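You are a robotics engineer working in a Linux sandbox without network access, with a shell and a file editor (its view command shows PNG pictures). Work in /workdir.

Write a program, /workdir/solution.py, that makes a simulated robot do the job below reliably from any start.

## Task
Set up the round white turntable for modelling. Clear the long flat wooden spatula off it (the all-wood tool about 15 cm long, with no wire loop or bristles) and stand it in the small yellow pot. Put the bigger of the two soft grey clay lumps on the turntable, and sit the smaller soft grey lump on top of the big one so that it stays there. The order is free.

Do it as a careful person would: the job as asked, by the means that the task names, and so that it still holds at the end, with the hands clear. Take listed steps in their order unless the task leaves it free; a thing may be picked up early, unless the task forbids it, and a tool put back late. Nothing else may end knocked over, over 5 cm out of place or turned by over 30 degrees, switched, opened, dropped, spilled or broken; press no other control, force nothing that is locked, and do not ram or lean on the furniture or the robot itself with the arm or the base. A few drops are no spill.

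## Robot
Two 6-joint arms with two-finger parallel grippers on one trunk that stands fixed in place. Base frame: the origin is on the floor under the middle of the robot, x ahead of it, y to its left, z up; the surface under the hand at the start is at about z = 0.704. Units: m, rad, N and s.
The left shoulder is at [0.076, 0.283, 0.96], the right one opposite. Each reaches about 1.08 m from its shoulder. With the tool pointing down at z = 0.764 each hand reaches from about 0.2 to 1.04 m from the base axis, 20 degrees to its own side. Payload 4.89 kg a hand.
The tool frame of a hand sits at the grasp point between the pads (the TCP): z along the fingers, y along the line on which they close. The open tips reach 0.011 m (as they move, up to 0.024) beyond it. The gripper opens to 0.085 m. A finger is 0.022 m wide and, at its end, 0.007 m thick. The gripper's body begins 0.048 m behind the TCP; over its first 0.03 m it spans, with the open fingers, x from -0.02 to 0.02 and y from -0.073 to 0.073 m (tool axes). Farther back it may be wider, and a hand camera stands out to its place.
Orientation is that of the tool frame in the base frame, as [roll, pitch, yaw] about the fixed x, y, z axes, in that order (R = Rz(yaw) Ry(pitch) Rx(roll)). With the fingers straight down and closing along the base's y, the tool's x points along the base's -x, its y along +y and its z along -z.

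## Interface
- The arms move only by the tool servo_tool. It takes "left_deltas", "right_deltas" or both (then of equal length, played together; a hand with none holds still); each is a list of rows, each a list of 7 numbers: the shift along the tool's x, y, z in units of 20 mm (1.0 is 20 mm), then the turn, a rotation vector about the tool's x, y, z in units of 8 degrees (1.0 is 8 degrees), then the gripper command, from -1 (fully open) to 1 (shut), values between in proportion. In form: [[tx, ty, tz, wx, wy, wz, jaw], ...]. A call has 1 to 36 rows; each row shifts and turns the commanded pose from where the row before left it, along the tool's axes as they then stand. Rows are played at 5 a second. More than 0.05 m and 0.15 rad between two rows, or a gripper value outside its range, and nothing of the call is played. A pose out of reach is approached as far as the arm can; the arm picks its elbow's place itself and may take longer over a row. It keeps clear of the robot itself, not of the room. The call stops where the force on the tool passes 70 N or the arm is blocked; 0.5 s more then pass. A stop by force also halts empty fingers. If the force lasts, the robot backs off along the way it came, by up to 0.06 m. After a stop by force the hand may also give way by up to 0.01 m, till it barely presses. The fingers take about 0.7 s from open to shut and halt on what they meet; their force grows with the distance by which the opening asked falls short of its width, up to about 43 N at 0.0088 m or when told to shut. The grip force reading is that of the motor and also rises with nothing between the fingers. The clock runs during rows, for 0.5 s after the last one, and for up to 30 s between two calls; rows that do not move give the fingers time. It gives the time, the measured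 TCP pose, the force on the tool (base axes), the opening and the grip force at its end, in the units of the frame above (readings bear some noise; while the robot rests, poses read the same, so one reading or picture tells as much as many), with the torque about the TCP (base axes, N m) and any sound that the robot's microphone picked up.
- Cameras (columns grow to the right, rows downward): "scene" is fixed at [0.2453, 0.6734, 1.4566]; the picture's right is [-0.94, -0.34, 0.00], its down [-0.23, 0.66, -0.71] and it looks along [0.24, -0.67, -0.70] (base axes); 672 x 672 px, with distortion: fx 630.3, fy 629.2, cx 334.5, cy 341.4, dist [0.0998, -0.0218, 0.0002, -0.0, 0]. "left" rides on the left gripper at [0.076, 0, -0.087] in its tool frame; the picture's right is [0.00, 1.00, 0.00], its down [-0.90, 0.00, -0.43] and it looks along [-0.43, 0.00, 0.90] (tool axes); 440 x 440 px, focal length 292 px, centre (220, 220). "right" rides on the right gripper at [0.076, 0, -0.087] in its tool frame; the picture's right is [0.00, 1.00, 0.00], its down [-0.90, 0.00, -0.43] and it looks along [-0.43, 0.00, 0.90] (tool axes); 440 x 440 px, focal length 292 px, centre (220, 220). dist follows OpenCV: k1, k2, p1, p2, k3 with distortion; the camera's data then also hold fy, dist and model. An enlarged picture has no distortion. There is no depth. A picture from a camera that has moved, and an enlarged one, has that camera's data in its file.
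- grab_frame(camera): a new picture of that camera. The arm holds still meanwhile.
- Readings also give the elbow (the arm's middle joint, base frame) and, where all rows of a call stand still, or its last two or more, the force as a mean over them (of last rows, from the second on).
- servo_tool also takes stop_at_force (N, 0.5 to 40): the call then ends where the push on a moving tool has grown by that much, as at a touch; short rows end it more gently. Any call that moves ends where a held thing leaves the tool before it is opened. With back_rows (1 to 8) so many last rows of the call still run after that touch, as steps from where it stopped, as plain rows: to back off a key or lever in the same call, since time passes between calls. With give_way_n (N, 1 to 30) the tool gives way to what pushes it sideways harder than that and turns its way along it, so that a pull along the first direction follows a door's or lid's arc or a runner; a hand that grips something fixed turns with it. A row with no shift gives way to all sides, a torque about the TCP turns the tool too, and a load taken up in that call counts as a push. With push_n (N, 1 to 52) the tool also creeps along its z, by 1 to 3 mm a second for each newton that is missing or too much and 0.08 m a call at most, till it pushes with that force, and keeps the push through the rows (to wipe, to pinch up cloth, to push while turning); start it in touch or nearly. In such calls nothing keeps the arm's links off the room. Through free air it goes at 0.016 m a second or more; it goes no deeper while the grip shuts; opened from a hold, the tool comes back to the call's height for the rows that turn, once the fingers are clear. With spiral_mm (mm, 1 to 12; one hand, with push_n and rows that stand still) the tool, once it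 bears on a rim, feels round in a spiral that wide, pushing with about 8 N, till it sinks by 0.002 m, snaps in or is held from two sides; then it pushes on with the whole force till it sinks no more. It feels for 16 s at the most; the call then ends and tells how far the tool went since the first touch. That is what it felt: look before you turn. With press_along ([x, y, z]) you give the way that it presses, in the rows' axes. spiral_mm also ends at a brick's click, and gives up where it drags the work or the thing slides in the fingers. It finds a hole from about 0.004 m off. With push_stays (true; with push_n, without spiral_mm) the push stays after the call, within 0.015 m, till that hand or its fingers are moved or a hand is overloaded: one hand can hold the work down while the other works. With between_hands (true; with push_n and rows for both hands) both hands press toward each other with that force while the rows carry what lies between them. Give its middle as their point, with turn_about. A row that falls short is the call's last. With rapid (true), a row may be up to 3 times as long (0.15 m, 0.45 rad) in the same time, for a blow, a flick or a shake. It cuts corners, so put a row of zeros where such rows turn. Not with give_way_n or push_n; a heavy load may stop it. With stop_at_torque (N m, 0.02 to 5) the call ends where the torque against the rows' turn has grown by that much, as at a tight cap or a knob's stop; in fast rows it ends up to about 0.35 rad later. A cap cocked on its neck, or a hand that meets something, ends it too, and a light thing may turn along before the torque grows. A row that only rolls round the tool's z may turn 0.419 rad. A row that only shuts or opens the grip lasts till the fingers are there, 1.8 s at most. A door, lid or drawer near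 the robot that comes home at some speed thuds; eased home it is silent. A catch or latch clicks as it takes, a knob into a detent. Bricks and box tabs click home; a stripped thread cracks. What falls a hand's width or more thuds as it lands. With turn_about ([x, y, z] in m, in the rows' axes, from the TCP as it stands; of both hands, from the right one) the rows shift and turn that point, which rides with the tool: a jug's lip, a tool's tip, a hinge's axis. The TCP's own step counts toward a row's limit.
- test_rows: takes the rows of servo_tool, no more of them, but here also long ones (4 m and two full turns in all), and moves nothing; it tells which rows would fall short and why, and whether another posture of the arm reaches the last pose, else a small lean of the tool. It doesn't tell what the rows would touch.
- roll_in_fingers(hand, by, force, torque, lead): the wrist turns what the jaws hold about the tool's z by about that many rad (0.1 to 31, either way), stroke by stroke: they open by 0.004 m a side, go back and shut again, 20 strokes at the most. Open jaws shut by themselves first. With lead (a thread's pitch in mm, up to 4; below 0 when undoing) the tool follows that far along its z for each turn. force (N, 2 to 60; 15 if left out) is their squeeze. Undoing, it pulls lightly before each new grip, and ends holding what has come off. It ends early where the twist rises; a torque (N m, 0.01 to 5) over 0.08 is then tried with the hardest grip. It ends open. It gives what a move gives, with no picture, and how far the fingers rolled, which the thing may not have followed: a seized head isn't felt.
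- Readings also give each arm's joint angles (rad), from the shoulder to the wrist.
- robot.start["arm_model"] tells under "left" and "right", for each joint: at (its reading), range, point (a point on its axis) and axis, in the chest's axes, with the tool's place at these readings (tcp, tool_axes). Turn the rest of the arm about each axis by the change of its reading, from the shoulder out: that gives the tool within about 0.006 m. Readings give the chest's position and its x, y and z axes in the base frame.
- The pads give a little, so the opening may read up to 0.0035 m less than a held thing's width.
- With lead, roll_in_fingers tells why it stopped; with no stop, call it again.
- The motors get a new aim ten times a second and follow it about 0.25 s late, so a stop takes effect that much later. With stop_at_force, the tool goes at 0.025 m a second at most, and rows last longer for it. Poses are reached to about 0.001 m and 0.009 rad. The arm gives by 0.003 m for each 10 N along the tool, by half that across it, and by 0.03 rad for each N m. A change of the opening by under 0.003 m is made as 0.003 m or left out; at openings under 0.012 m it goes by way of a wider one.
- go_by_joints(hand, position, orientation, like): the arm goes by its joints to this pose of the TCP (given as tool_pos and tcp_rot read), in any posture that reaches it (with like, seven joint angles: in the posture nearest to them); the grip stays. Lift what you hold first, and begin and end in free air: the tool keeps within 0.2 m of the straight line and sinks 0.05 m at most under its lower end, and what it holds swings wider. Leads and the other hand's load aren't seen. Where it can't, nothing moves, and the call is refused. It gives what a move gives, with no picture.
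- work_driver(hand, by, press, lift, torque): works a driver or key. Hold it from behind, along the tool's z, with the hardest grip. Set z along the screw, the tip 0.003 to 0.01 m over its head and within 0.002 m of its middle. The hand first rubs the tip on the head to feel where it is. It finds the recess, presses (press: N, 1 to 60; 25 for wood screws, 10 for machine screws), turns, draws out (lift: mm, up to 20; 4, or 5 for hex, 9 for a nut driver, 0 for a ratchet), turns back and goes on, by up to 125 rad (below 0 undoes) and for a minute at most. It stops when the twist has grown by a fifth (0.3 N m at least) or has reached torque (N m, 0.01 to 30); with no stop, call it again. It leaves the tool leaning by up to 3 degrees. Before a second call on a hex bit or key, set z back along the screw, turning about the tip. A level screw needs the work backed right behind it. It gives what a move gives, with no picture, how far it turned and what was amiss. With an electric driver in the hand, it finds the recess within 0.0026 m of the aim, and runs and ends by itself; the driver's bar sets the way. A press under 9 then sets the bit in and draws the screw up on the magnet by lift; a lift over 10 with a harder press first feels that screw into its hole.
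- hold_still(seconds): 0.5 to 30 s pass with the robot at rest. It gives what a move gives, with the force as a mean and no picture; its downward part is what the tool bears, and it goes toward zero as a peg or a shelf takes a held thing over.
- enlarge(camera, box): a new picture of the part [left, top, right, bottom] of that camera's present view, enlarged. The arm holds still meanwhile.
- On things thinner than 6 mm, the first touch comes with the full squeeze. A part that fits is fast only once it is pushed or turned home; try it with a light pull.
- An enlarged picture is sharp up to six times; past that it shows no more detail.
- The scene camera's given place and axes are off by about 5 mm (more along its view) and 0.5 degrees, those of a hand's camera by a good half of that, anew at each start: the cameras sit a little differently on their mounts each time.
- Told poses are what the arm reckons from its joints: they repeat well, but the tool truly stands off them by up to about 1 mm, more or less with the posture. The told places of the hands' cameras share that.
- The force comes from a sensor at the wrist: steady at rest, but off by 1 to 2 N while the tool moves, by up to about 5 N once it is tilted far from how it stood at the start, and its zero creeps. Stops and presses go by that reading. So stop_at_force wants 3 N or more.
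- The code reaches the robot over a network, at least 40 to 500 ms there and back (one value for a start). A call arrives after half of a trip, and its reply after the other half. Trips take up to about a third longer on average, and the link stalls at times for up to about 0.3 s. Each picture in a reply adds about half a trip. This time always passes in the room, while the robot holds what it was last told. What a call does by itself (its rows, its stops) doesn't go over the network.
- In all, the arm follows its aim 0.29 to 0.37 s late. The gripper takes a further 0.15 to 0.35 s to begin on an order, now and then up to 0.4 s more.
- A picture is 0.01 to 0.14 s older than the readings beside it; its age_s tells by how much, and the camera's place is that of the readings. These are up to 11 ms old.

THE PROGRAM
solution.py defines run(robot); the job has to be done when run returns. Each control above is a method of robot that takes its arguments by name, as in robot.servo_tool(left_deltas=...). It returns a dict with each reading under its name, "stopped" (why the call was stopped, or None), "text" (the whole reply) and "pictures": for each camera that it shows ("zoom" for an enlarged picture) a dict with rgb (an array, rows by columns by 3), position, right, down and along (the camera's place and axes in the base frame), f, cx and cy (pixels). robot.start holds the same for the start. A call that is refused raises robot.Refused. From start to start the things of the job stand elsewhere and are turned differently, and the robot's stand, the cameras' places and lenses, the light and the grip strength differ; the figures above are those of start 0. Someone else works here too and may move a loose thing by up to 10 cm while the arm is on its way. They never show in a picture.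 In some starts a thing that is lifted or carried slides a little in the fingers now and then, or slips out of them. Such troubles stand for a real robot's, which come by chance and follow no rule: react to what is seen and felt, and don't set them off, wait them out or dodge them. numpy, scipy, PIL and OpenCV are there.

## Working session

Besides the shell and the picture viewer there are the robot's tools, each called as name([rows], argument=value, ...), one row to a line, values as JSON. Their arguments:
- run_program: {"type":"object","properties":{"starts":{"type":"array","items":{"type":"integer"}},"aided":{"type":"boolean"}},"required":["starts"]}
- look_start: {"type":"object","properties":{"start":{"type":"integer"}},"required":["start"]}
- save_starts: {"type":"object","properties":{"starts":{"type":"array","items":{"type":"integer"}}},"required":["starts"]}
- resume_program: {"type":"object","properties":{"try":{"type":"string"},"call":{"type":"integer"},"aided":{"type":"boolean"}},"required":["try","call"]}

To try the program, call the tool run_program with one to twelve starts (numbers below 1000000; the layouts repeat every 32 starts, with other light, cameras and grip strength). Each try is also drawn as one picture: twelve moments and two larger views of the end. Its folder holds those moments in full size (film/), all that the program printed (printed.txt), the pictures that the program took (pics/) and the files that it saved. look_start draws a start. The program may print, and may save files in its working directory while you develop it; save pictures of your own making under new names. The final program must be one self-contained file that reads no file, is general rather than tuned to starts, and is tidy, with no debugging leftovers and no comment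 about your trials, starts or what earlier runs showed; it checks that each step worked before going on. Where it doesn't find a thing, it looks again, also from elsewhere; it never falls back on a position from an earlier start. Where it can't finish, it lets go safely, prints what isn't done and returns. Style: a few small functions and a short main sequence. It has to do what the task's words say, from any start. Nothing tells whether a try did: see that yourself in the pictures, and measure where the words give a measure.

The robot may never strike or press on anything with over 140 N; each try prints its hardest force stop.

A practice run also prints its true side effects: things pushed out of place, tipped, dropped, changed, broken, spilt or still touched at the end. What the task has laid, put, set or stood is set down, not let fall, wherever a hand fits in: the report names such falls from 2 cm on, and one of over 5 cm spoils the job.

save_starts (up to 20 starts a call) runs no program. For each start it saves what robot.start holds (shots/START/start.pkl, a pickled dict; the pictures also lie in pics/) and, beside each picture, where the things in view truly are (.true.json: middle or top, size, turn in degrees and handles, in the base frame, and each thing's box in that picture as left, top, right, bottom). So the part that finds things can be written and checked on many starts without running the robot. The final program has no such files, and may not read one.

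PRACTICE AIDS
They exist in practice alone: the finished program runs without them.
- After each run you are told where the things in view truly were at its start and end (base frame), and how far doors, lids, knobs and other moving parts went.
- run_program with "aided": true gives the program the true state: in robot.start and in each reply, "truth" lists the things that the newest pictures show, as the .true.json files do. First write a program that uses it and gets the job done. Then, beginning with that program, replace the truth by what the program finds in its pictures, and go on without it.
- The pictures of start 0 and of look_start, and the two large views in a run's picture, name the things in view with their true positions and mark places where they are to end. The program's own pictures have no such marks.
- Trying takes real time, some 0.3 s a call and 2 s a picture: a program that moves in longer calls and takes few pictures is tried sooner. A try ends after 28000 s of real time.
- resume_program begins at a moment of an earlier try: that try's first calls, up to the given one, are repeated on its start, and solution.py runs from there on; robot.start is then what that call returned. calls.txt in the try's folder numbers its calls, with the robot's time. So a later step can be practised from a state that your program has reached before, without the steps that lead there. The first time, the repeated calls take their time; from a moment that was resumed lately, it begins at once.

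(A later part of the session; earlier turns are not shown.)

run_program(starts=[3,8,18], aided=true)

```text
start 3: the program ran to its end; ended at 208 s after 145 calls; force stops 0; side effects: none; picture: runs/011_start3/film.png
truly, at the start (base frame, m): wooden modelling spatula middle [0.847, 0.036, 0.783], turned -23.0 degrees; pinch pot top [0.495, -0.29, 0.709], turned -90.0 degrees; big clay lump middle [0.494, -0.053, 0.715]; middle of the turntable top [0.828, 0.047, 0.78], turned -90.0 degrees; small clay lump middle [0.525, -0.171, 0.714]; dark purple paint cap middle [0.785, -0.38, 0.845], turned -90.0 degrees; neon yellow paint cap middle [0.722, -0.467, 0.854], turned -90.0 degrees; blue paint tube middle [0.69, -0.406, 0.813], turned -98.0 degrees; glue cap middle [0.798, -0.318, 0.825], turned -90.0 degrees; neon pink paint cap middle [0.841, -0.346, 0.858], turned -90.0 degrees; lime pencil middle [0.765, -0.26, 0.803], turned 0.0 degrees; white tissue ball middle [0.695, -0.342, 0.77], turned -90.0 degrees; frosted can cap middle [0.844, -0.446, 0.901], turned -90.0 degrees; black pastel box middle [0.748, -0.313, 0.77], turned -78.0 degrees; varnish spray button middle [0.844, -0.446, 0.902], slid to -0.0 (shut 0.0, open 0.003); dry clay scrap middle [0.775, 0.255, 0.772], turned -115.0 degrees
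truly, at the end (base frame, m): wooden modelling spatula middle [0.853, 0.114, 0.783], turned -18.0 degrees; pinch pot top [0.495, -0.29, 0.709], turned -90.0 degrees; big clay lump middle [0.863, 0.071, 0.796]; middle of the turntable top [0.828, 0.047, 0.78], turned -85.0 degrees; small clay lump middle [0.525, -0.171, 0.714]; yellow pinch pot middle [0.495, -0.29, 0.734], turned -90.0 degrees; lime pencil middle [0.765, -0.26, 0.803], turned 0.0 degrees; white tissue ball middle [0.695, -0.342, 0.77], turned -90.0 degrees; black pastel box middle [0.748, -0.313, 0.77], turned -78.0 degrees; blue paint tube middle [0.69, -0.406, 0.813], turned -98.0 degrees; glue cap middle [0.798, -0.318, 0.825], turned -90.0 degrees; blue tube's cap middle [0.69, -0.406, 0.752], turned -98.0 degrees; dark purple paint cap middle [0.785, -0.38, 0.845], turned -90.0 degrees; small glue bottle middle [0.798, -0.318, 0.782], turned -90.0 degrees; neon yellow paint cap middle [0.722, -0.467, 0.854], turned -90.0 degrees; dark purple paint bottle middle [0.785, -0.38, 0.794], turned -90.0 degrees
truly, parts that move: varnish spray button slides from 0 (shut) to 3 (open) mm: -0 at the start, -0 to -0 on the way, -0 at the end; turntable plate turns from 0 (shut) to 360 (open) degrees: -0 at the start, -0.8 to 5.3 on the way, 5.3 at the end; fixative spray button slides from 0 (shut) to 3 (open) mm: -0 at the start, -0 to -0 on the way, -0 at the end
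3, 0.2, -0.2] 
    #104 TRUE wooden modelling spatula [0.849, 0.103, 0.783] yaw=-27.0 tilt=1
    #104 TRUE big clay lump [0.861, 0.07, 0.799] top_z=0.822
    #105 test left hand would fall short: row 1, 2, 3 (row 1: joint 3 at its end (1 is at the shoulder); short by 0.034 m an
    #107 t164.8 [0.8048, 0.015, 0.9142] o0.085 g0.2 F[0.3, 0.5, -0.1] 
    #107 TRUE wooden modelling spatula [0.852, 0.109, 0.783] yaw=-21.0 tilt=0
    #107 TRUE big clay lump [0.863, 0.071, 0.797] top_z=0.82
    #109 t166.6 [0.8386, 0.0858, 0.9141] o0.085 g0.1 F[0.1, 0.8, 0.1] 
    #109 TRUE wooden modelling spatula [0.853, 0.113, 0.783] yaw=-18.0 tilt=1
    #111 t168.3 [0.841, 0.0396, 0.9135] o0.085 g0.1 F[0.0, 0.4, -0.2] 
locate big lump [0.8633 0.0807 0.779 ]
    #113 test left hand would fall short: row 1, 2, 3 (row 1: joint 3 at its end (1 is at the shoulder); short by 0.029 m an
    #115 t171.8 [0.8425, 0.0475, 0.915] o0.085 g0.0 F[0.8, 0.0, 0.2] 
    #117 t173.5 [0.8729, 0.1186, 0.9138] o0.085 g0.0 F[0.1, 0.4, -0.7] 
    #119 t175.3 [0.8782, 0.0745, 0.9147] o0.085 g0.0 F[0.0, 0.9, -0.2] 
locate big lump [0.8621 0.08   0.779 ]
    #122 t180.5 [0.4814, -0.1195, 1.0712] o0.085 g0.0 F[0.7, 0.4, -0.8] 
search small lump [ 0.45  -0.08   0.744] [ 0.5232 -0.1687  0.704 ]
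    #125 t183.6 [0.4939, -0.2174, 0.9177] o0.085 g0.1 F[0.5, 0.3, -0.5] 
    #127 t185.6 [0.5771, -0.1531, 0.9181] o0.085 g0.1 F[1.0, -0.4, 0.0] 
    #129 t187.3 [0.5548, -0.2085, 0.9103] o0.085 g0.0 F[0.3, 0.4, 0.2] 
locate small lump [ 0.525  -0.1698  0.703 ]
take small lump -45 0.0396 [ 0.5249 -0.17    0.703 ]
    #131 t190.8 [0.5255, -0.171, 0.7705] o0.0648 g0.0 F[0.1, 0.5, 0.1] 
again None
place_small_lump: the small lump is no longer where it was
    #133 t192.7 [0.5256, -0.1709, 0.7706] o0.085 g0.0 F[-0.2, 0.3, 0.0] 
    #134 t194.7 [0.5249, -0.1715, 0.9345] o0.085 g0.0 F[0.5, 0.1, -0.3] 
    #136 t196.9 [0.4966, -0.2187, 0.9176] o0.085 g0.0 F[0.7, 0.3, -0.3] 
    #138 t198.9 [0.5793, -0.1528, 0.9164] o0.085 g0.0 F[0.9, 0.4, -0.8] 
    #140 t200.7 [0.5561, -0.2097, 0.9091] o0.085 g0.0 F[0.6, 0.8, -0.6] 
locate small lump [ 0.525  -0.1698  0.703 ]
take small lump -45 0.0396 [ 0.5248 -0.17    0.703 ]
    #142 t204.3 [0.5252, -0.1702, 0.771] o0.0648 g0.0 F[0.1, 0.3, 0.4] 
again None
place_small_lump: the small lump is no longer where it was
    #144 t206.3 [0.5252, -0.1702, 0.7712] o0.085 g0.1 F[0.2, 0.1, 0.5] 
    #145 t208.2 [0.5254, -0.1707, 0.9341] o0.085 g0.1 F[-0.2, 0.4, -0.9] 
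not done: place_small_lump

start 8: the program ran to its end; ended at 187 s after 140 calls; force stops 0; side effects: none; picture: runs/011_start8/film.png
truly, at the start (base frame, m): wooden modelling spatula middle [0.878, -0.008, 0.783], turned 37.0 degrees; pinch pot top [0.495, -0.29, 0.709], turned -90.0 degrees; big clay lump middle [0.494, -0.053, 0.715]; middle of the turntable top [0.828, 0.047, 0.78], turned -90.0 degrees; small clay lump middle [0.525, -0.171, 0.714]; yellow pinch pot middle [0.495, -0.29, 0.734], turned -90.0 degrees; blue paint tube middle [0.69, -0.406, 0.813], turned -98.0 degrees; white tissue ball middle [0.695, -0.342, 0.77], turned -90.0 degrees; lime pencil middle [0.765, -0.26, 0.803], turned 0.0 degrees; black pastel box middle [0.748, -0.313, 0.77], turned -78.0 degrees; dark purple paint cap middle [0.785, -0.38, 0.845], turned -90.0 degrees; glue cap middle [0.798, -0.318, 0.825], turned -90.0 degrees; neon yellow paint cap middle [0.722, -0.467, 0.854], turned -90.0 degrees; blue tube's cap middle [0.69, -0.406, 0.752], turned -98.0 degrees; small glue bottle middle [0.798, -0.318, 0.782], turned -90.0 degrees; dark purple paint bottle middle [0.785, -0.38, 0.794], turned -90.0 degrees
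truly, at the end (base frame, m): wooden modelling spatula middle [0.867, -0.021, 0.786], turned 48.0 degrees; pinch pot top [0.495, -0.29, 0.709], turned -90.0 degrees; big clay lump middle [0.839, 0.037, 0.796]; middle of the turntable top [0.828, 0.047, 0.78], turned -89.0 degrees; small clay lump middle [0.835, 0.036, 0.827]; turntable plate middle [0.828, 0.047, 0.772], turned to 1.0 degrees (shut 0.0, open 360.0); craft mat middle [0.902, 0.052, 0.721], turned -82.0 degrees; wooden paintbrush middle [1.021, 0.07, 0.798], turned -113.0 degrees; dark blue paintbrush middle [1.028, 0.059, 0.804], turned -115.0 degrees; long blue paintbrush middle [1.034, 0.056, 0.808], turned -114.0 degrees; blue round paintbrush middle [1.042, 0.06, 0.801], turned -113.0 degrees; short blue paintbrush middle [1.03, 0.077, 0.78], turned -114.0 degrees; wire loop tool middle [0.831, -0.128, 0.724], turned 173.0 degrees; pointed modelling tool middle [1.008, 0.06, 0.727], turned -69.0 degrees; opened yellow paint tube middle [1.027, 0.146, 0.784], turned -90.0 degrees; brush tin middle [1.041, 0.088, 0.756], turned -90.0 degrees
truly, parts that move: turntable plate turns from 0 (shut) to 360 (open) degrees: -0 at the start, -0 to 1.8 on the way, 1 at the end; fixative spray button slides from 0 (shut) to 3 (open) mm: -0 at the start, -0 to -0 on the way, -0 at the end; mist bottle button slides from 0 (shut) to 6 (open) mm: -0 at the start, -0 to -0 on the way, -0 at the end
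, 0.0834, 0.9129] o0.0853 g0.1 F[-0.5, -0.1, -0.5] 
    #104 t140.9 [0.8423, 0.0405, 0.9132] o0.0853 g0.0 F[0.1, 0.7, -0.3] 
locate big lump [0.8372 0.0409 0.778 ]
    #107 t145.5 [0.4817, -0.1192, 1.0715] o0.0853 g0.1 F[0.6, -0.3, 0.3] 
search small lump [ 0.45  -0.08   0.744] [ 0.5226 -0.1684  0.704 ]
    #110 t148.2 [0.494, -0.2174, 0.9192] o0.0853 g0.1 F[0.4, 0.4, 0.2] 
    #112 t149.9 [0.577, -0.1528, 0.9184] o0.0853 g0.0 F[0.4, 0.2, -0.1] 
    #114 t151.5 [0.5541, -0.2081, 0.91] o0.0853 g0.0 F[0.7, 0.3, 0.5] 
locate small lump [ 0.5242 -0.1699  0.702 ]
take small lump -27 0.0394 [ 0.5241 -0.1701  0.702 ]
    #116 t154.9 [0.5234, -0.1709, 0.7695] o0.0645 g0.2 F[-0.3, 0.3, -0.1] 
again [0.0001 0.0004 0.002 ]
    #118 t159.0 [0.5239, -0.1714, 0.7212] o0.0645 g0.2 F[-0.1, 0.4, -0.3] stopped in row 14 (left hand): the force on the tool changed by as much as 
    #119 t160.1 [0.5242, -0.17, 0.7282] o0.0645 g0.1 F[0.2, -0.1, -0.9] 
    #120 t161.7 [0.5241, -0.1702, 0.7285] o0.0328 g4.6 F[-0.4, 0.4, -0.5] 
    #121 t163.3 [0.5241, -0.1705, 0.7429] o0.0325 g3.9 F[-0.2, 0.8, -1.2] 
    #121 TRUE small clay lump [0.525, -0.171, 0.73] top_z=0.746
    #123 t168.5 [0.8378, 0.0095, 0.8848] o0.0325 g4.0 F[-0.5, -0.3, -1.1] 
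    #123 TRUE small clay lump [0.839, 0.008, 0.872] top_z=0.888
    #125 t170.4 [0.8636, 0.0606, 0.8854] o0.0325 g3.5 F[-0.4, 0.1, -0.8] 
    #125 TRUE small clay lump [0.865, 0.06, 0.872] top_z=0.889
    #127 t172.1 [0.8658, 0.0266, 0.8849] o0.0325 g3.3 F[0.1, 0.3, -0.8] 
    #127 TRUE small clay lump [0.866, 0.026, 0.872] top_z=0.888
seat [0.8347 0.0368 0.815 ] [0.8236 0.0514 0.778 ]
    #129 t175.0 [0.8352, 0.0366, 0.857] o0.0325 g4.1 F[0.0, 0.1, -1.1] 
    #129 TRUE small clay lump [0.836, 0.036, 0.844] top_z=0.86
    #130 t178.5 [0.8353, 0.0368, 0.8379] o0.032 g3.3 F[-0.3, 0.6, 1.3] stopped in row 14 (left hand): the force on the tool changed by as much as 
    #130 TRUE small clay lump [0.836, 0.036, 0.826] top_z=0.843
    #131 t179.9 [0.8352, 0.0368, 0.8371] o0.0611 g0.0 F[0.1, 0.4, -0.5] 
    #132 t181.8 [0.835, 0.037, 0.8972] o0.0611 g0.0 F[-0.3, 0.1, -0.8] 
    #133 test left hand would fall short: row 1, 2, 3 (row 1: joint 3 at its end (1 is at the shoulder); short by 0.048 m an
    #135 t183.7 [0.8111, 0.0038, 0.9497] o0.0853 g0.0 F[0.2, 0.7, -0.6] 
    #137 t185.2 [0.8462, 0.0744, 0.9508] o0.0853 g0.1 F[0.1, 0.5, -1.2] 
    #139 t186.7 [0.8496, 0.0299, 0.9496] o0.0853 g0.1 F[-0.2, 0.2, -0.6] 
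locate small lump [0.8378 0.0342 0.812 ]

start 18: the program ran to its end; ended at 242 s after 197 calls; force stops 0; side effects: none; picture: runs/011_start18/film.png
truly, at the start (base frame, m): wooden modelling spatula middle [0.895, 0.108, 0.783], turned -92.0 degrees; pinch pot top [0.495, -0.29, 0.709], turned -90.0 degrees; big clay lump middle [0.494, -0.053, 0.715]; middle of the turntable top [0.828, 0.047, 0.78], turned -90.0 degrees; small clay lump middle [0.525, -0.171, 0.714]; yellow pinch pot middle [0.495, -0.29, 0.734], turned -90.0 degrees; blue paint tube middle [0.69, -0.406, 0.813], turned -98.0 degrees; white tissue ball middle [0.695, -0.342, 0.77], turned -90.0 degrees; neon yellow paint cap middle [0.722, -0.467, 0.854], turned -90.0 degrees; dark purple paint cap middle [0.785, -0.38, 0.845], turned -90.0 degrees; crimson paint cap middle [0.69, -0.543, 0.894], turned -90.0 degrees; blue tube's cap middle [0.69, -0.406, 0.752], turned -98.0 degrees; lime pencil middle [0.765, -0.26, 0.803], turned 0.0 degrees; black pastel box middle [0.748, -0.313, 0.77], turned -78.0 degrees; glue cap middle [0.798, -0.318, 0.825], turned -90.0 degrees; neon yellow paint bottle middle [0.722, -0.467, 0.8], turned -90.0 degrees
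truly, at the end (base frame, m): wooden modelling spatula middle [0.489, -0.315, 0.77], turned 80.0 degrees; pinch pot top [0.494, -0.287, 0.709], turned -88.0 degrees; big clay lump middle [0.838, 0.04, 0.797]; middle of the turntable top [0.828, 0.047, 0.78], turned -89.0 degrees; small clay lump middle [0.525, -0.171, 0.714]; yellow pinch pot middle [0.494, -0.287, 0.734], turned -88.0 degrees; lime pencil middle [0.765, -0.26, 0.803], turned 0.0 degrees; white tissue ball middle [0.695, -0.342, 0.77], turned -90.0 degrees; black pastel box middle [0.748, -0.313, 0.77], turned -78.0 degrees; blue paint tube middle [0.69, -0.406, 0.813], turned -98.0 degrees; glue cap middle [0.798, -0.318, 0.825], turned -90.0 degrees; blue tube's cap middle [0.69, -0.406, 0.752], turned -98.0 degrees; dark purple paint cap middle [0.785, -0.38, 0.845], turned -90.0 degrees; small glue bottle middle [0.798, -0.318, 0.782], turned -90.0 degrees; neon yellow paint cap middle [0.722, -0.467, 0.854], turned -90.0 degrees; dark purple paint bottle middle [0.785, -0.38, 0.794], turned -90.0 degrees
truly, parts that move: turntable plate turns from 0 (shut) to 360 (open) degrees: -0 at the start, -0.2 to 1.1 on the way, 0.9 at the end; fixative spray button slides from 0 (shut) to 3 (open) mm: -0 at the start, -0 to -0 on the way, -0 at the end
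.7285] o0.0428 g12.1 F[1.1, 1.9, 4.4] 
    #160 t199.8 [0.4895, -0.0467, 0.7412] o0.0424 g9.8 F[-0.8, -0.2, -2.6] 
    #160 TRUE big clay lump [0.499, -0.051, 0.734] top_z=0.756
    #161 t204.5 [0.8279, 0.0473, 0.8188] o0.042 g9.4 F[-1.5, -0.3, -2.0] 
    #161 TRUE big clay lump [0.838, 0.043, 0.811] top_z=0.834
    #162 t207.2 [0.8284, 0.0472, 0.8055] o0.042 g9.3 F[-0.7, 0.0, -0.6] stopped in row 10 (left hand): the force on the tool changed by as much as 
    #162 TRUE big clay lump [0.838, 0.043, 0.798] top_z=0.82
    #163 t208.6 [0.8284, 0.0472, 0.8056] o0.07 g0.0 F[-0.6, 0.2, 0.2] 
    #163 TRUE big clay lump [0.838, 0.04, 0.797] top_z=0.819
    #164 t210.1 [0.8283, 0.047, 0.8646] o0.07 g0.0 F[0.1, 0.0, -0.1] 
    #165 test left hand would fall short: row 1, 2, 3 (row 1: joint 3 at its end (1 is at the shoulder); short by 0.036 m an
    #167 t212.2 [0.8055, 0.0144, 0.9163] o0.0852 g0.0 F[-0.4, 0.1, 0.3] 
    #169 t213.6 [0.8395, 0.0844, 0.9151] o0.0852 g0.1 F[-0.7, -0.8, 0.5] 
    #171 t214.9 [0.8428, 0.0398, 0.914] o0.0852 g0.2 F[-0.9, -0.3, 0.4] 
locate big lump [0.834  0.0465 0.78  ]
    #174 t219.3 [0.481, -0.1193, 1.0706] o0.0852 g0.1 F[-0.7, 0.1, -0.2] 
search small lump [ 0.45  -0.08   0.744] [ 0.524  -0.1698  0.704 ]
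    #177 t221.8 [0.4949, -0.2183, 0.918] o0.0852 g0.1 F[-1.2, 0.0, 0.5] 
    #179 t223.4 [0.5787, -0.1539, 0.9185] o0.0852 g0.0 F[-1.4, 0.0, -0.4] 
    #181 t224.7 [0.5551, -0.2101, 0.9096] o0.0852 g0.0 F[-0.6, -0.1, 0.1] 
locate small lump [ 0.5248 -0.1703  0.704 ]
take small lump -45 0.0396 [ 0.5245 -0.1705  0.704 ]
    #183 t227.8 [0.5251, -0.1707, 0.7719] o0.0652 g0.0 F[-0.8, 0.1, -0.3] 
again None
place_small_lump: the small lump is no longer where it was
    #185 t229.3 [0.525, -0.1707, 0.772] o0.0852 g0.1 F[-0.8, 0.2, -0.1] 
    #186 t231.0 [0.5251, -0.1706, 0.9344] o0.0852 g0.1 F[-0.2, 0.5, -0.7] 
    #188 t232.9 [0.4961, -0.2185, 0.9184] o0.0852 g0.0 F[-0.5, 0.4, 0.7] 
    #190 t234.4 [0.5791, -0.1539, 0.9176] o0.0852 g0.0 F[-1.2, -0.3, 0.4] 
    #192 t235.7 [0.5558, -0.2103, 0.9107] o0.0852 g0.0 F[-1.2, 0.2, 0.4] 
locate small lump [ 0.5248 -0.1703  0.703 ]
take small lump -45 0.0396 [ 0.5244 -0.1707  0.703 ]
    #194 t238.7 [0.5243, -0.1709, 0.77] o0.0652 g0.0 F[-0.3, 0.1, 0.4] 
again None
place_small_lump: the small lump is no longer where it was
    #196 t240.6 [0.5242, -0.171, 0.7701] o0.0852 g0.0 F[-0.4, -0.1, 0.2] 
    #197 t242.4 [0.5239, -0.1709, 0.9343] o0.0852 g0.1 F[0.0, 0.1, -0.6] 
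not done: place_small_lump
```

```bash
cd /workdir; for d in $(ls -d runs/* | tail -3); do echo == $d; grep -v "^    #[0-9]* t[0-9]" $d/printed.txt | cut -c1-170; done
```

```text
== runs/011_start18
    #1 TRUE wooden modelling spatula [0.895, 0.108, 0.783] yaw=-92.0 tilt=0
    #1 TRUE big clay lump [0.494, -0.053, 0.715] top_z=0.736
    #1 TRUE small clay lump [0.525, -0.171, 0.714] top_z=0.73
    #3 TRUE yellow pinch pot [0.495, -0.29, 0.734] yaw=-90.0 tilt=0
search big lump [ 0.45  -0.08   0.744] [ 0.4907 -0.0451  0.704 ]
calibration [array([ 0.48854536, -0.04743816,  0.704     ]), array([ 0.49308194, -0.04679129,  0.704     ])]
search pot [ 0.45  -0.08   0.744] [ 0.4921 -0.2896  0.704 ]
    #14 test left hand would fall short: row 2, 3, 4 (row 2: joint 3 at its end (1 is at the shoulder); short by 0.065 m an
search turntable [0.75  0.08  0.774] [0.8296 0.0459 0.779 ]
    #22 test left hand would fall short: row 1, 2, 3 (row 1: joint 3 at its end (1 is at the shoulder); short by 0.088 m an
search turntable [0.83  0.046 0.779] [0.828  0.0468 0.78  ]
    #30 test left hand would fall short: row 1, 2, 3 (row 1: joint 3 at its end (1 is at the shoulder); short by 0.084 m an
search spatula [0.828 0.047 0.78 ] [0.8964 0.1058 0.7816]
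spatula [[0.8978, 0.1802, 0.7799], [0.8951, 0.0313, 0.7833]] [  0.897   0.127   0.804 -91.027 -26.32    0.   ]
    #45 TRUE wooden modelling spatula [0.896, 0.109, 0.813] yaw=-92.0 tilt=0
    #46 TRUE wooden modelling spatula [0.424, -0.227, 0.828] yaw=78.0 tilt=41
in hand [133 303] [33.246  0.085] [ 0.1  0.3  1.6 -1.9] 0.35
    #48 TRUE wooden modelling spatula [0.492, -0.297, 0.848] yaw=77.0 tilt=75
pot [ 0.493  -0.2889  0.704 ] [[1.7205789 0.4749437]]
in hand [134 324] [25.361  0.092] [ 0.   0.   0.1 -0.5] 0.45
    #50 TRUE wooden modelling spatula [0.492, -0.297, 0.798] yaw=77.0 tilt=75
    #51 TRUE wooden modelling spatula [0.492, -0.297, 0.782] yaw=77.0 tilt=75
    #52 TRUE wooden modelling spatula [0.488, -0.317, 0.783] yaw=78.0 tilt=74
    #53 TRUE wooden modelling spatula [0.489, -0.318, 0.769] yaw=80.0 tilt=52
stands? None
stand_spatula: the spatula is not standing in the pot
    #65 test left hand would fall short: row 2, 3, 4 (row 2: joint 3 at its end (1 is at the shoulder); short by 0.034 m an
search spatula [ 0.493 -0.289  0.704] None
search spatula [ 0.45  -0.08   0.744] None
    #80 test left hand would fall short: row 2, 3, 4 (row 2: joint 3 at its end (1 is at the shoulder); short by 0.042 m an
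search spatula [0.75  0.08  0.744] None
search spatula [0.6   0.    0.744] None
search spatula [0.4   0.15  0.744] None
    #102 test left hand would fall short: row 3, 4, 5 (row 3: joint 3 at its end (1 is at the shoulder); short by 0.055 m an
search spatula [ 0.4   -0.3    0.744] [ 0.4874 -0.3314  0.7849]
spatula [[0.4932, -0.3011, 0.747], [0.4817, -0.3618, 0.8229]] [ 0.488 -0.327  0.816 79.218 25.855 -0.   ]
    #116 TRUE wooden modelling spatula [0.489, -0.318, 0.799] yaw=79.0 tilt=51
    #117 TRUE wooden modelling spatula [0.431, -0.211, 0.825] yaw=79.0 tilt=40
in hand [192 316] [31.873  0.11 ] [-0.3 -0.1  1.4  3. ] 0.37
    #119 TRUE wooden modelling spatula [0.492, -0.289, 0.858] yaw=79.0 tilt=75
pot [ 0.4925 -0.2884  0.704 ] [[1.0573299 0.4838157]]
in hand [191 345] [22.299  0.116] [-0.3 -0.2 -0.5  4.2] 0.45
    #121 TRUE wooden modelling spatula [0.492, -0.289, 0.806] yaw=79.0 tilt=75
    #122 TRUE wooden modelling spatula [0.492, -0.289, 0.782] yaw=79.0 tilt=75
    #122 TRUE yellow pinch pot [0.494, -0.287, 0.734] yaw=-88.0 tilt=0
    #123 TRUE wooden modelling spatula [0.488, -0.31, 0.784] yaw=79.0 tilt=75
    #124 TRUE wooden modelling spatula [0.489, -0.315, 0.77] yaw=80.0 tilt=52
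stands? [[0.492, -0.313, 0.767], [0.481, -0.363, 0.822]]
locate big lump [ 0.4905 -0.0469  0.704 ]
take big lump -45 0.0771 [ 0.4904 -0.0469  0.704 ]
again [ 0.0004 -0.001   0.    ]
    #147 TRUE big clay lump [0.496, -0.052, 0.716] top_z=0.736
    #151 TRUE big clay lump [0.498, -0.052, 0.718] top_z=0.739
    #155 TRUE big clay lump [0.499, -0.051, 0.72] top_z=0.742
    #160 TRUE big clay lump [0.499, -0.051, 0.734] top_z=0.756
    #161 TRUE big clay lump [0.838, 0.043, 0.811] top_z=0.834
    #162 TRUE big clay lump [0.838, 0.043, 0.798] top_z=0.82
    #163 TRUE big clay lump [0.838, 0.04, 0.797] top_z=0.819
    #165 test left hand would fall short: row 1, 2, 3 (row 1: joint 3 at its end (1 is at the shoulder); short by 0.036 m an
locate big lump [0.834  0.0465 0.78  ]
search small lump [ 0.45  -0.08   0.744] [ 0.524  -0.1698  0.704 ]
locate small lump [ 0.5248 -0.1703  0.704 ]
take small lump -45 0.0396 [ 0.5245 -0.1705  0.704 ]
again None
place_small_lump: the small lump is no longer where it was
locate small lump [ 0.5248 -0.1703  0.703 ]
take small lump -45 0.0396 [ 0.5244 -0.1707  0.703 ]
again None
place_small_lump: the small lump is no longer where it was
not done: place_small_lump
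== runs/011_start3
    #1 TRUE wooden modelling spatula [0.847, 0.036, 0.783] yaw=-23.0 tilt=0
    #1 TRUE big clay lump [0.494, -0.053, 0.715] top_z=0.736
    #1 TRUE small clay lump [0.525, -0.171, 0.714] top_z=0.73
    #3 TRUE yellow pinch pot [0.495, -0.29, 0.734] yaw=-90.0 tilt=0
search big lump [ 0.45  -0.08   0.744] [ 0.4882 -0.049   0.704 ]
calibration [array([ 0.4938265 , -0.04697903,  0.704     ]), array([ 0.48754295, -0.04591147,  0.704     ])]
search pot [ 0.45  -0.08   0.744] [ 0.4917 -0.2857  0.704 ]
    #14 test left hand would fall short: row 2, 3, 4 (row 2: joint 3 at its end (1 is at the shoulder); short by 0.065 m an
search turntable [0.75  0.08  0.774] [0.8283 0.0462 0.78  ]
    #22 test left hand would fall short: row 1, 2, 3 (row 1: joint 3 at its end (1 is at the shoulder); short by 0.087 m an
search turntable [0.828 0.046 0.78 ] [0.8271 0.0473 0.779 ]
    #30 test left hand would fall short: row 1, 2, 3 (row 1: joint 3 at its end (1 is at the shoulder); short by 0.082 m an
search spatula [0.827 0.047 0.779] [0.8498 0.0364 0.781 ]
spatula [[0.9186, 0.0082, 0.7799], [0.781, 0.0645, 0.7821]] [  0.831   0.044   0.805 -22.269 -24.125  -0.   ]
    #41 TRUE wooden modelling spatula [0.852, 0.095, 0.783] yaw=-36.0 tilt=0
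stand_spatula: the fingers missed the spatula
    #47 test left hand would fall short: row 2, 3, 4 (row 2: joint 3 at its end (1 is at the shoulder); short by 0.093 m an
    #48 test left hand would fall short: row 3 (row 3: joint 3 at its end (1 is at the shoulder); short by 0.043 m and 0.0 
search spatula [0.85  0.036 0.781] [0.8561 0.0952 0.781 ]
spatula [[0.7956, 0.1373, 0.7806], [0.9165, 0.0532, 0.7815]] [  0.839   0.107   0.804 -34.82  -25.345   0.   ]
    #62 TRUE wooden modelling spatula [0.854, 0.096, 0.783] yaw=-37.0 tilt=1
    #63 TRUE wooden modelling spatula [0.853, 0.096, 0.813] yaw=-37.0 tilt=1
    #64 TRUE wooden modelling spatula [0.427, -0.226, 0.832] yaw=79.0 tilt=42
    #66 TRUE wooden modelling spatula [0.573, -0.232, 0.835] yaw=79.0 tilt=3
    #68 TRUE wooden modelling spatula [0.352, -0.211, 0.831] yaw=79.0 tilt=42
stand_spatula: the pot was not found
    #70 TRUE wooden modelling spatula [0.85, 0.099, 0.82] yaw=-36.0 tilt=3
    #71 TRUE wooden modelling spatula [0.851, 0.099, 0.783] yaw=-36.0 tilt=1
not done: stand_spatula
locate big lump [ 0.4909 -0.0463  0.702 ]
take big lump -45 0.0771 [ 0.4906 -0.0466  0.702 ]
again [-0.0001 -0.0008  0.002 ]
    #86 TRUE big clay lump [0.496, -0.052, 0.715] top_z=0.736
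    #89 TRUE big clay lump [0.498, -0.051, 0.716] top_z=0.737
    #91 TRUE big clay lump [0.499, -0.052, 0.718] top_z=0.739
    #95 TRUE big clay lump [0.5, -0.051, 0.72] top_z=0.742
    #100 TRUE big clay lump [0.5, -0.051, 0.735] top_z=0.757
    #101 TRUE big clay lump [0.838, 0.043, 0.812] top_z=0.835
    #102 TRUE big clay lump [0.839, 0.043, 0.798] top_z=0.82
    #103 TRUE wooden modelling spatula [0.849, 0.1, 0.783] yaw=-35.0 tilt=0
    #103 TRUE big clay lump [0.841, 0.05, 0.796] top_z=0.819
    #104 TRUE wooden modelling spatula [0.849, 0.103, 0.783] yaw=-27.0 tilt=1
    #104 TRUE big clay lump [0.861, 0.07, 0.799] top_z=0.822
    #105 test left hand would fall short: row 1, 2, 3 (row 1: joint 3 at its end (1 is at the shoulder); short by 0.034 m an
    #107 TRUE wooden modelling spatula [0.852, 0.109, 0.783] yaw=-21.0 tilt=0
    #107 TRUE big clay lump [0.863, 0.071, 0.797] top_z=0.82
    #109 TRUE wooden modelling spatula [0.853, 0.113, 0.783] yaw=-18.0 tilt=1
locate big lump [0.8633 0.0807 0.779 ]
    #113 test left hand would fall short: row 1, 2, 3 (row 1: joint 3 at its end (1 is at the shoulder); short by 0.029 m an
locate big lump [0.8621 0.08   0.779 ]
search small lump [ 0.45  -0.08   0.744] [ 0.5232 -0.1687  0.704 ]
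locate small lump [ 0.525  -0.1698  0.703 ]
take small lump -45 0.0396 [ 0.5249 -0.17    0.703 ]
again None
place_small_lump: the small lump is no longer where it was
locate small lump [ 0.525  -0.1698  0.703 ]
take small lump -45 0.0396 [ 0.5248 -0.17    0.703 ]
again None
place_small_lump: the small lump is no longer where it was
not done: place_small_lump
== runs/011_start8
    #1 TRUE wooden modelling spatula [0.878, -0.008, 0.783] yaw=37.0 tilt=0
    #1 TRUE big clay lump [0.494, -0.053, 0.715] top_z=0.736
    #1 TRUE small clay lump [0.525, -0.171, 0.714] top_z=0.73
    #3 TRUE yellow pinch pot [0.495, -0.29, 0.734] yaw=-90.0 tilt=0
search big lump [ 0.45  -0.08   0.744] [ 0.4869 -0.0455  0.704 ]
calibration [array([ 0.4899587 , -0.04793598,  0.704     ]), array([ 0.49020109, -0.04420364,  0.704     ])]
search pot [ 0.45  -0.08   0.744] [ 0.4927 -0.284   0.704 ]
    #14 test left hand would fall short: row 2, 3, 4 (row 2: joint 3 at its end (1 is at the shoulder); short by 0.06 m and
search turntable [0.75  0.08  0.774] [0.8271 0.0468 0.777 ]
    #22 test left hand would fall short: row 1, 2, 3 (row 1: joint 3 at its end (1 is at the shoulder); short by 0.085 m an
search turntable [0.827 0.047 0.777] [0.8267 0.0468 0.778 ]
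    #30 test left hand would fall short: row 1, 2, 3 (row 1: joint 3 at its end (1 is at the shoulder); short by 0.08 m and
search spatula [0.827 0.047 0.778] [ 0.8782 -0.0064  0.7779]
spatula [[0.8206, -0.0517, 0.7762], [0.9358, 0.0389, 0.7796]] [ 8.6100e-01 -2.0000e-02  8.0100e-01  3.8172e+01 -2.6346e+01 -0.0000e+00]
    #45 TRUE wooden modelling spatula [0.878, -0.008, 0.813] yaw=37.0 tilt=0
    #46 TRUE wooden modelling spatula [0.864, -0.02, 0.786] yaw=47.0 tilt=90
stand_spatula: stopped in row 5 (left hand): the held thing left the tool; the commanded pose is now the measured one
    #49 test left hand would fall short: row 2, 3, 4, 5 (row 2: joint 3 at its end (1 is at the shoulder); short by 0.049 m
    #50 test left hand would fall short: row 3, 4, 5 (row 3: joint 3 at its end (1 is at the shoulder); short by 0.02 m and
search spatula [ 0.878 -0.006  0.778] [ 0.8691 -0.0192  0.776 ]
spatula [[0.8199, -0.0751, 0.7728], [0.9182, 0.0367, 0.7793]] [ 8.5500e-01 -3.6000e-02  7.9800e-01  4.8668e+01 -2.7504e+01 -0.0000e+00]
    #64 TRUE wooden modelling spatula [0.868, -0.021, 0.786] yaw=49.0 tilt=89
stand_spatula: the fingers missed the spatula
not done: stand_spatula
locate big lump [ 0.4898 -0.0464  0.702 ]
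take big lump -45 0.0771 [ 0.4897 -0.0465  0.702 ]
again [ 0.0005 -0.0006  0.002 ]
    #80 TRUE big clay lump [0.496, -0.052, 0.715] top_z=0.736
    #84 TRUE big clay lump [0.498, -0.051, 0.716] top_z=0.737
    #86 TRUE big clay lump [0.499, -0.052, 0.718] top_z=0.739
    #90 TRUE big clay lump [0.5, -0.051, 0.72] top_z=0.742
    #93 TRUE big clay lump [0.499, -0.052, 0.734] top_z=0.757
    #94 TRUE big clay lump [0.838, 0.04, 0.811] top_z=0.834
    #95 TRUE big clay lump [0.838, 0.04, 0.797] top_z=0.82
    #96 TRUE big clay lump [0.839, 0.037, 0.796] top_z=0.819
    #98 test left hand would fall short: row 1, 2, 3 (row 1: joint 3 at its end (1 is at the shoulder); short by 0.033 m an
locate big lump [0.8372 0.0409 0.778 ]
search small lump [ 0.45  -0.08   0.744] [ 0.5226 -0.1684  0.704 ]
locate small lump [ 0.5242 -0.1699  0.702 ]
take small lump -27 0.0394 [ 0.5241 -0.1701  0.702 ]
again [0.0001 0.0004 0.002 ]
    #121 TRUE small clay lump [0.525, -0.171, 0.73] top_z=0.746
    #123 TRUE small clay lump [0.839, 0.008, 0.872] top_z=0.888
    #125 TRUE small clay lump [0.865, 0.06, 0.872] top_z=0.889
    #127 TRUE small clay lump [0.866, 0.026, 0.872] top_z=0.888
seat [0.8347 0.0368 0.815 ] [0.8236 0.0514 0.778 ]
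    #129 TRUE small clay lump [0.836, 0.036, 0.844] top_z=0.86
    #130 TRUE small clay lump [0.836, 0.036, 0.826] top_z=0.843
    #133 test left hand would fall short: row 1, 2, 3 (row 1: joint 3 at its end (1 is at the shoulder); short by 0.048 m an
locate small lump [0.8378 0.0342 0.812 ]
```

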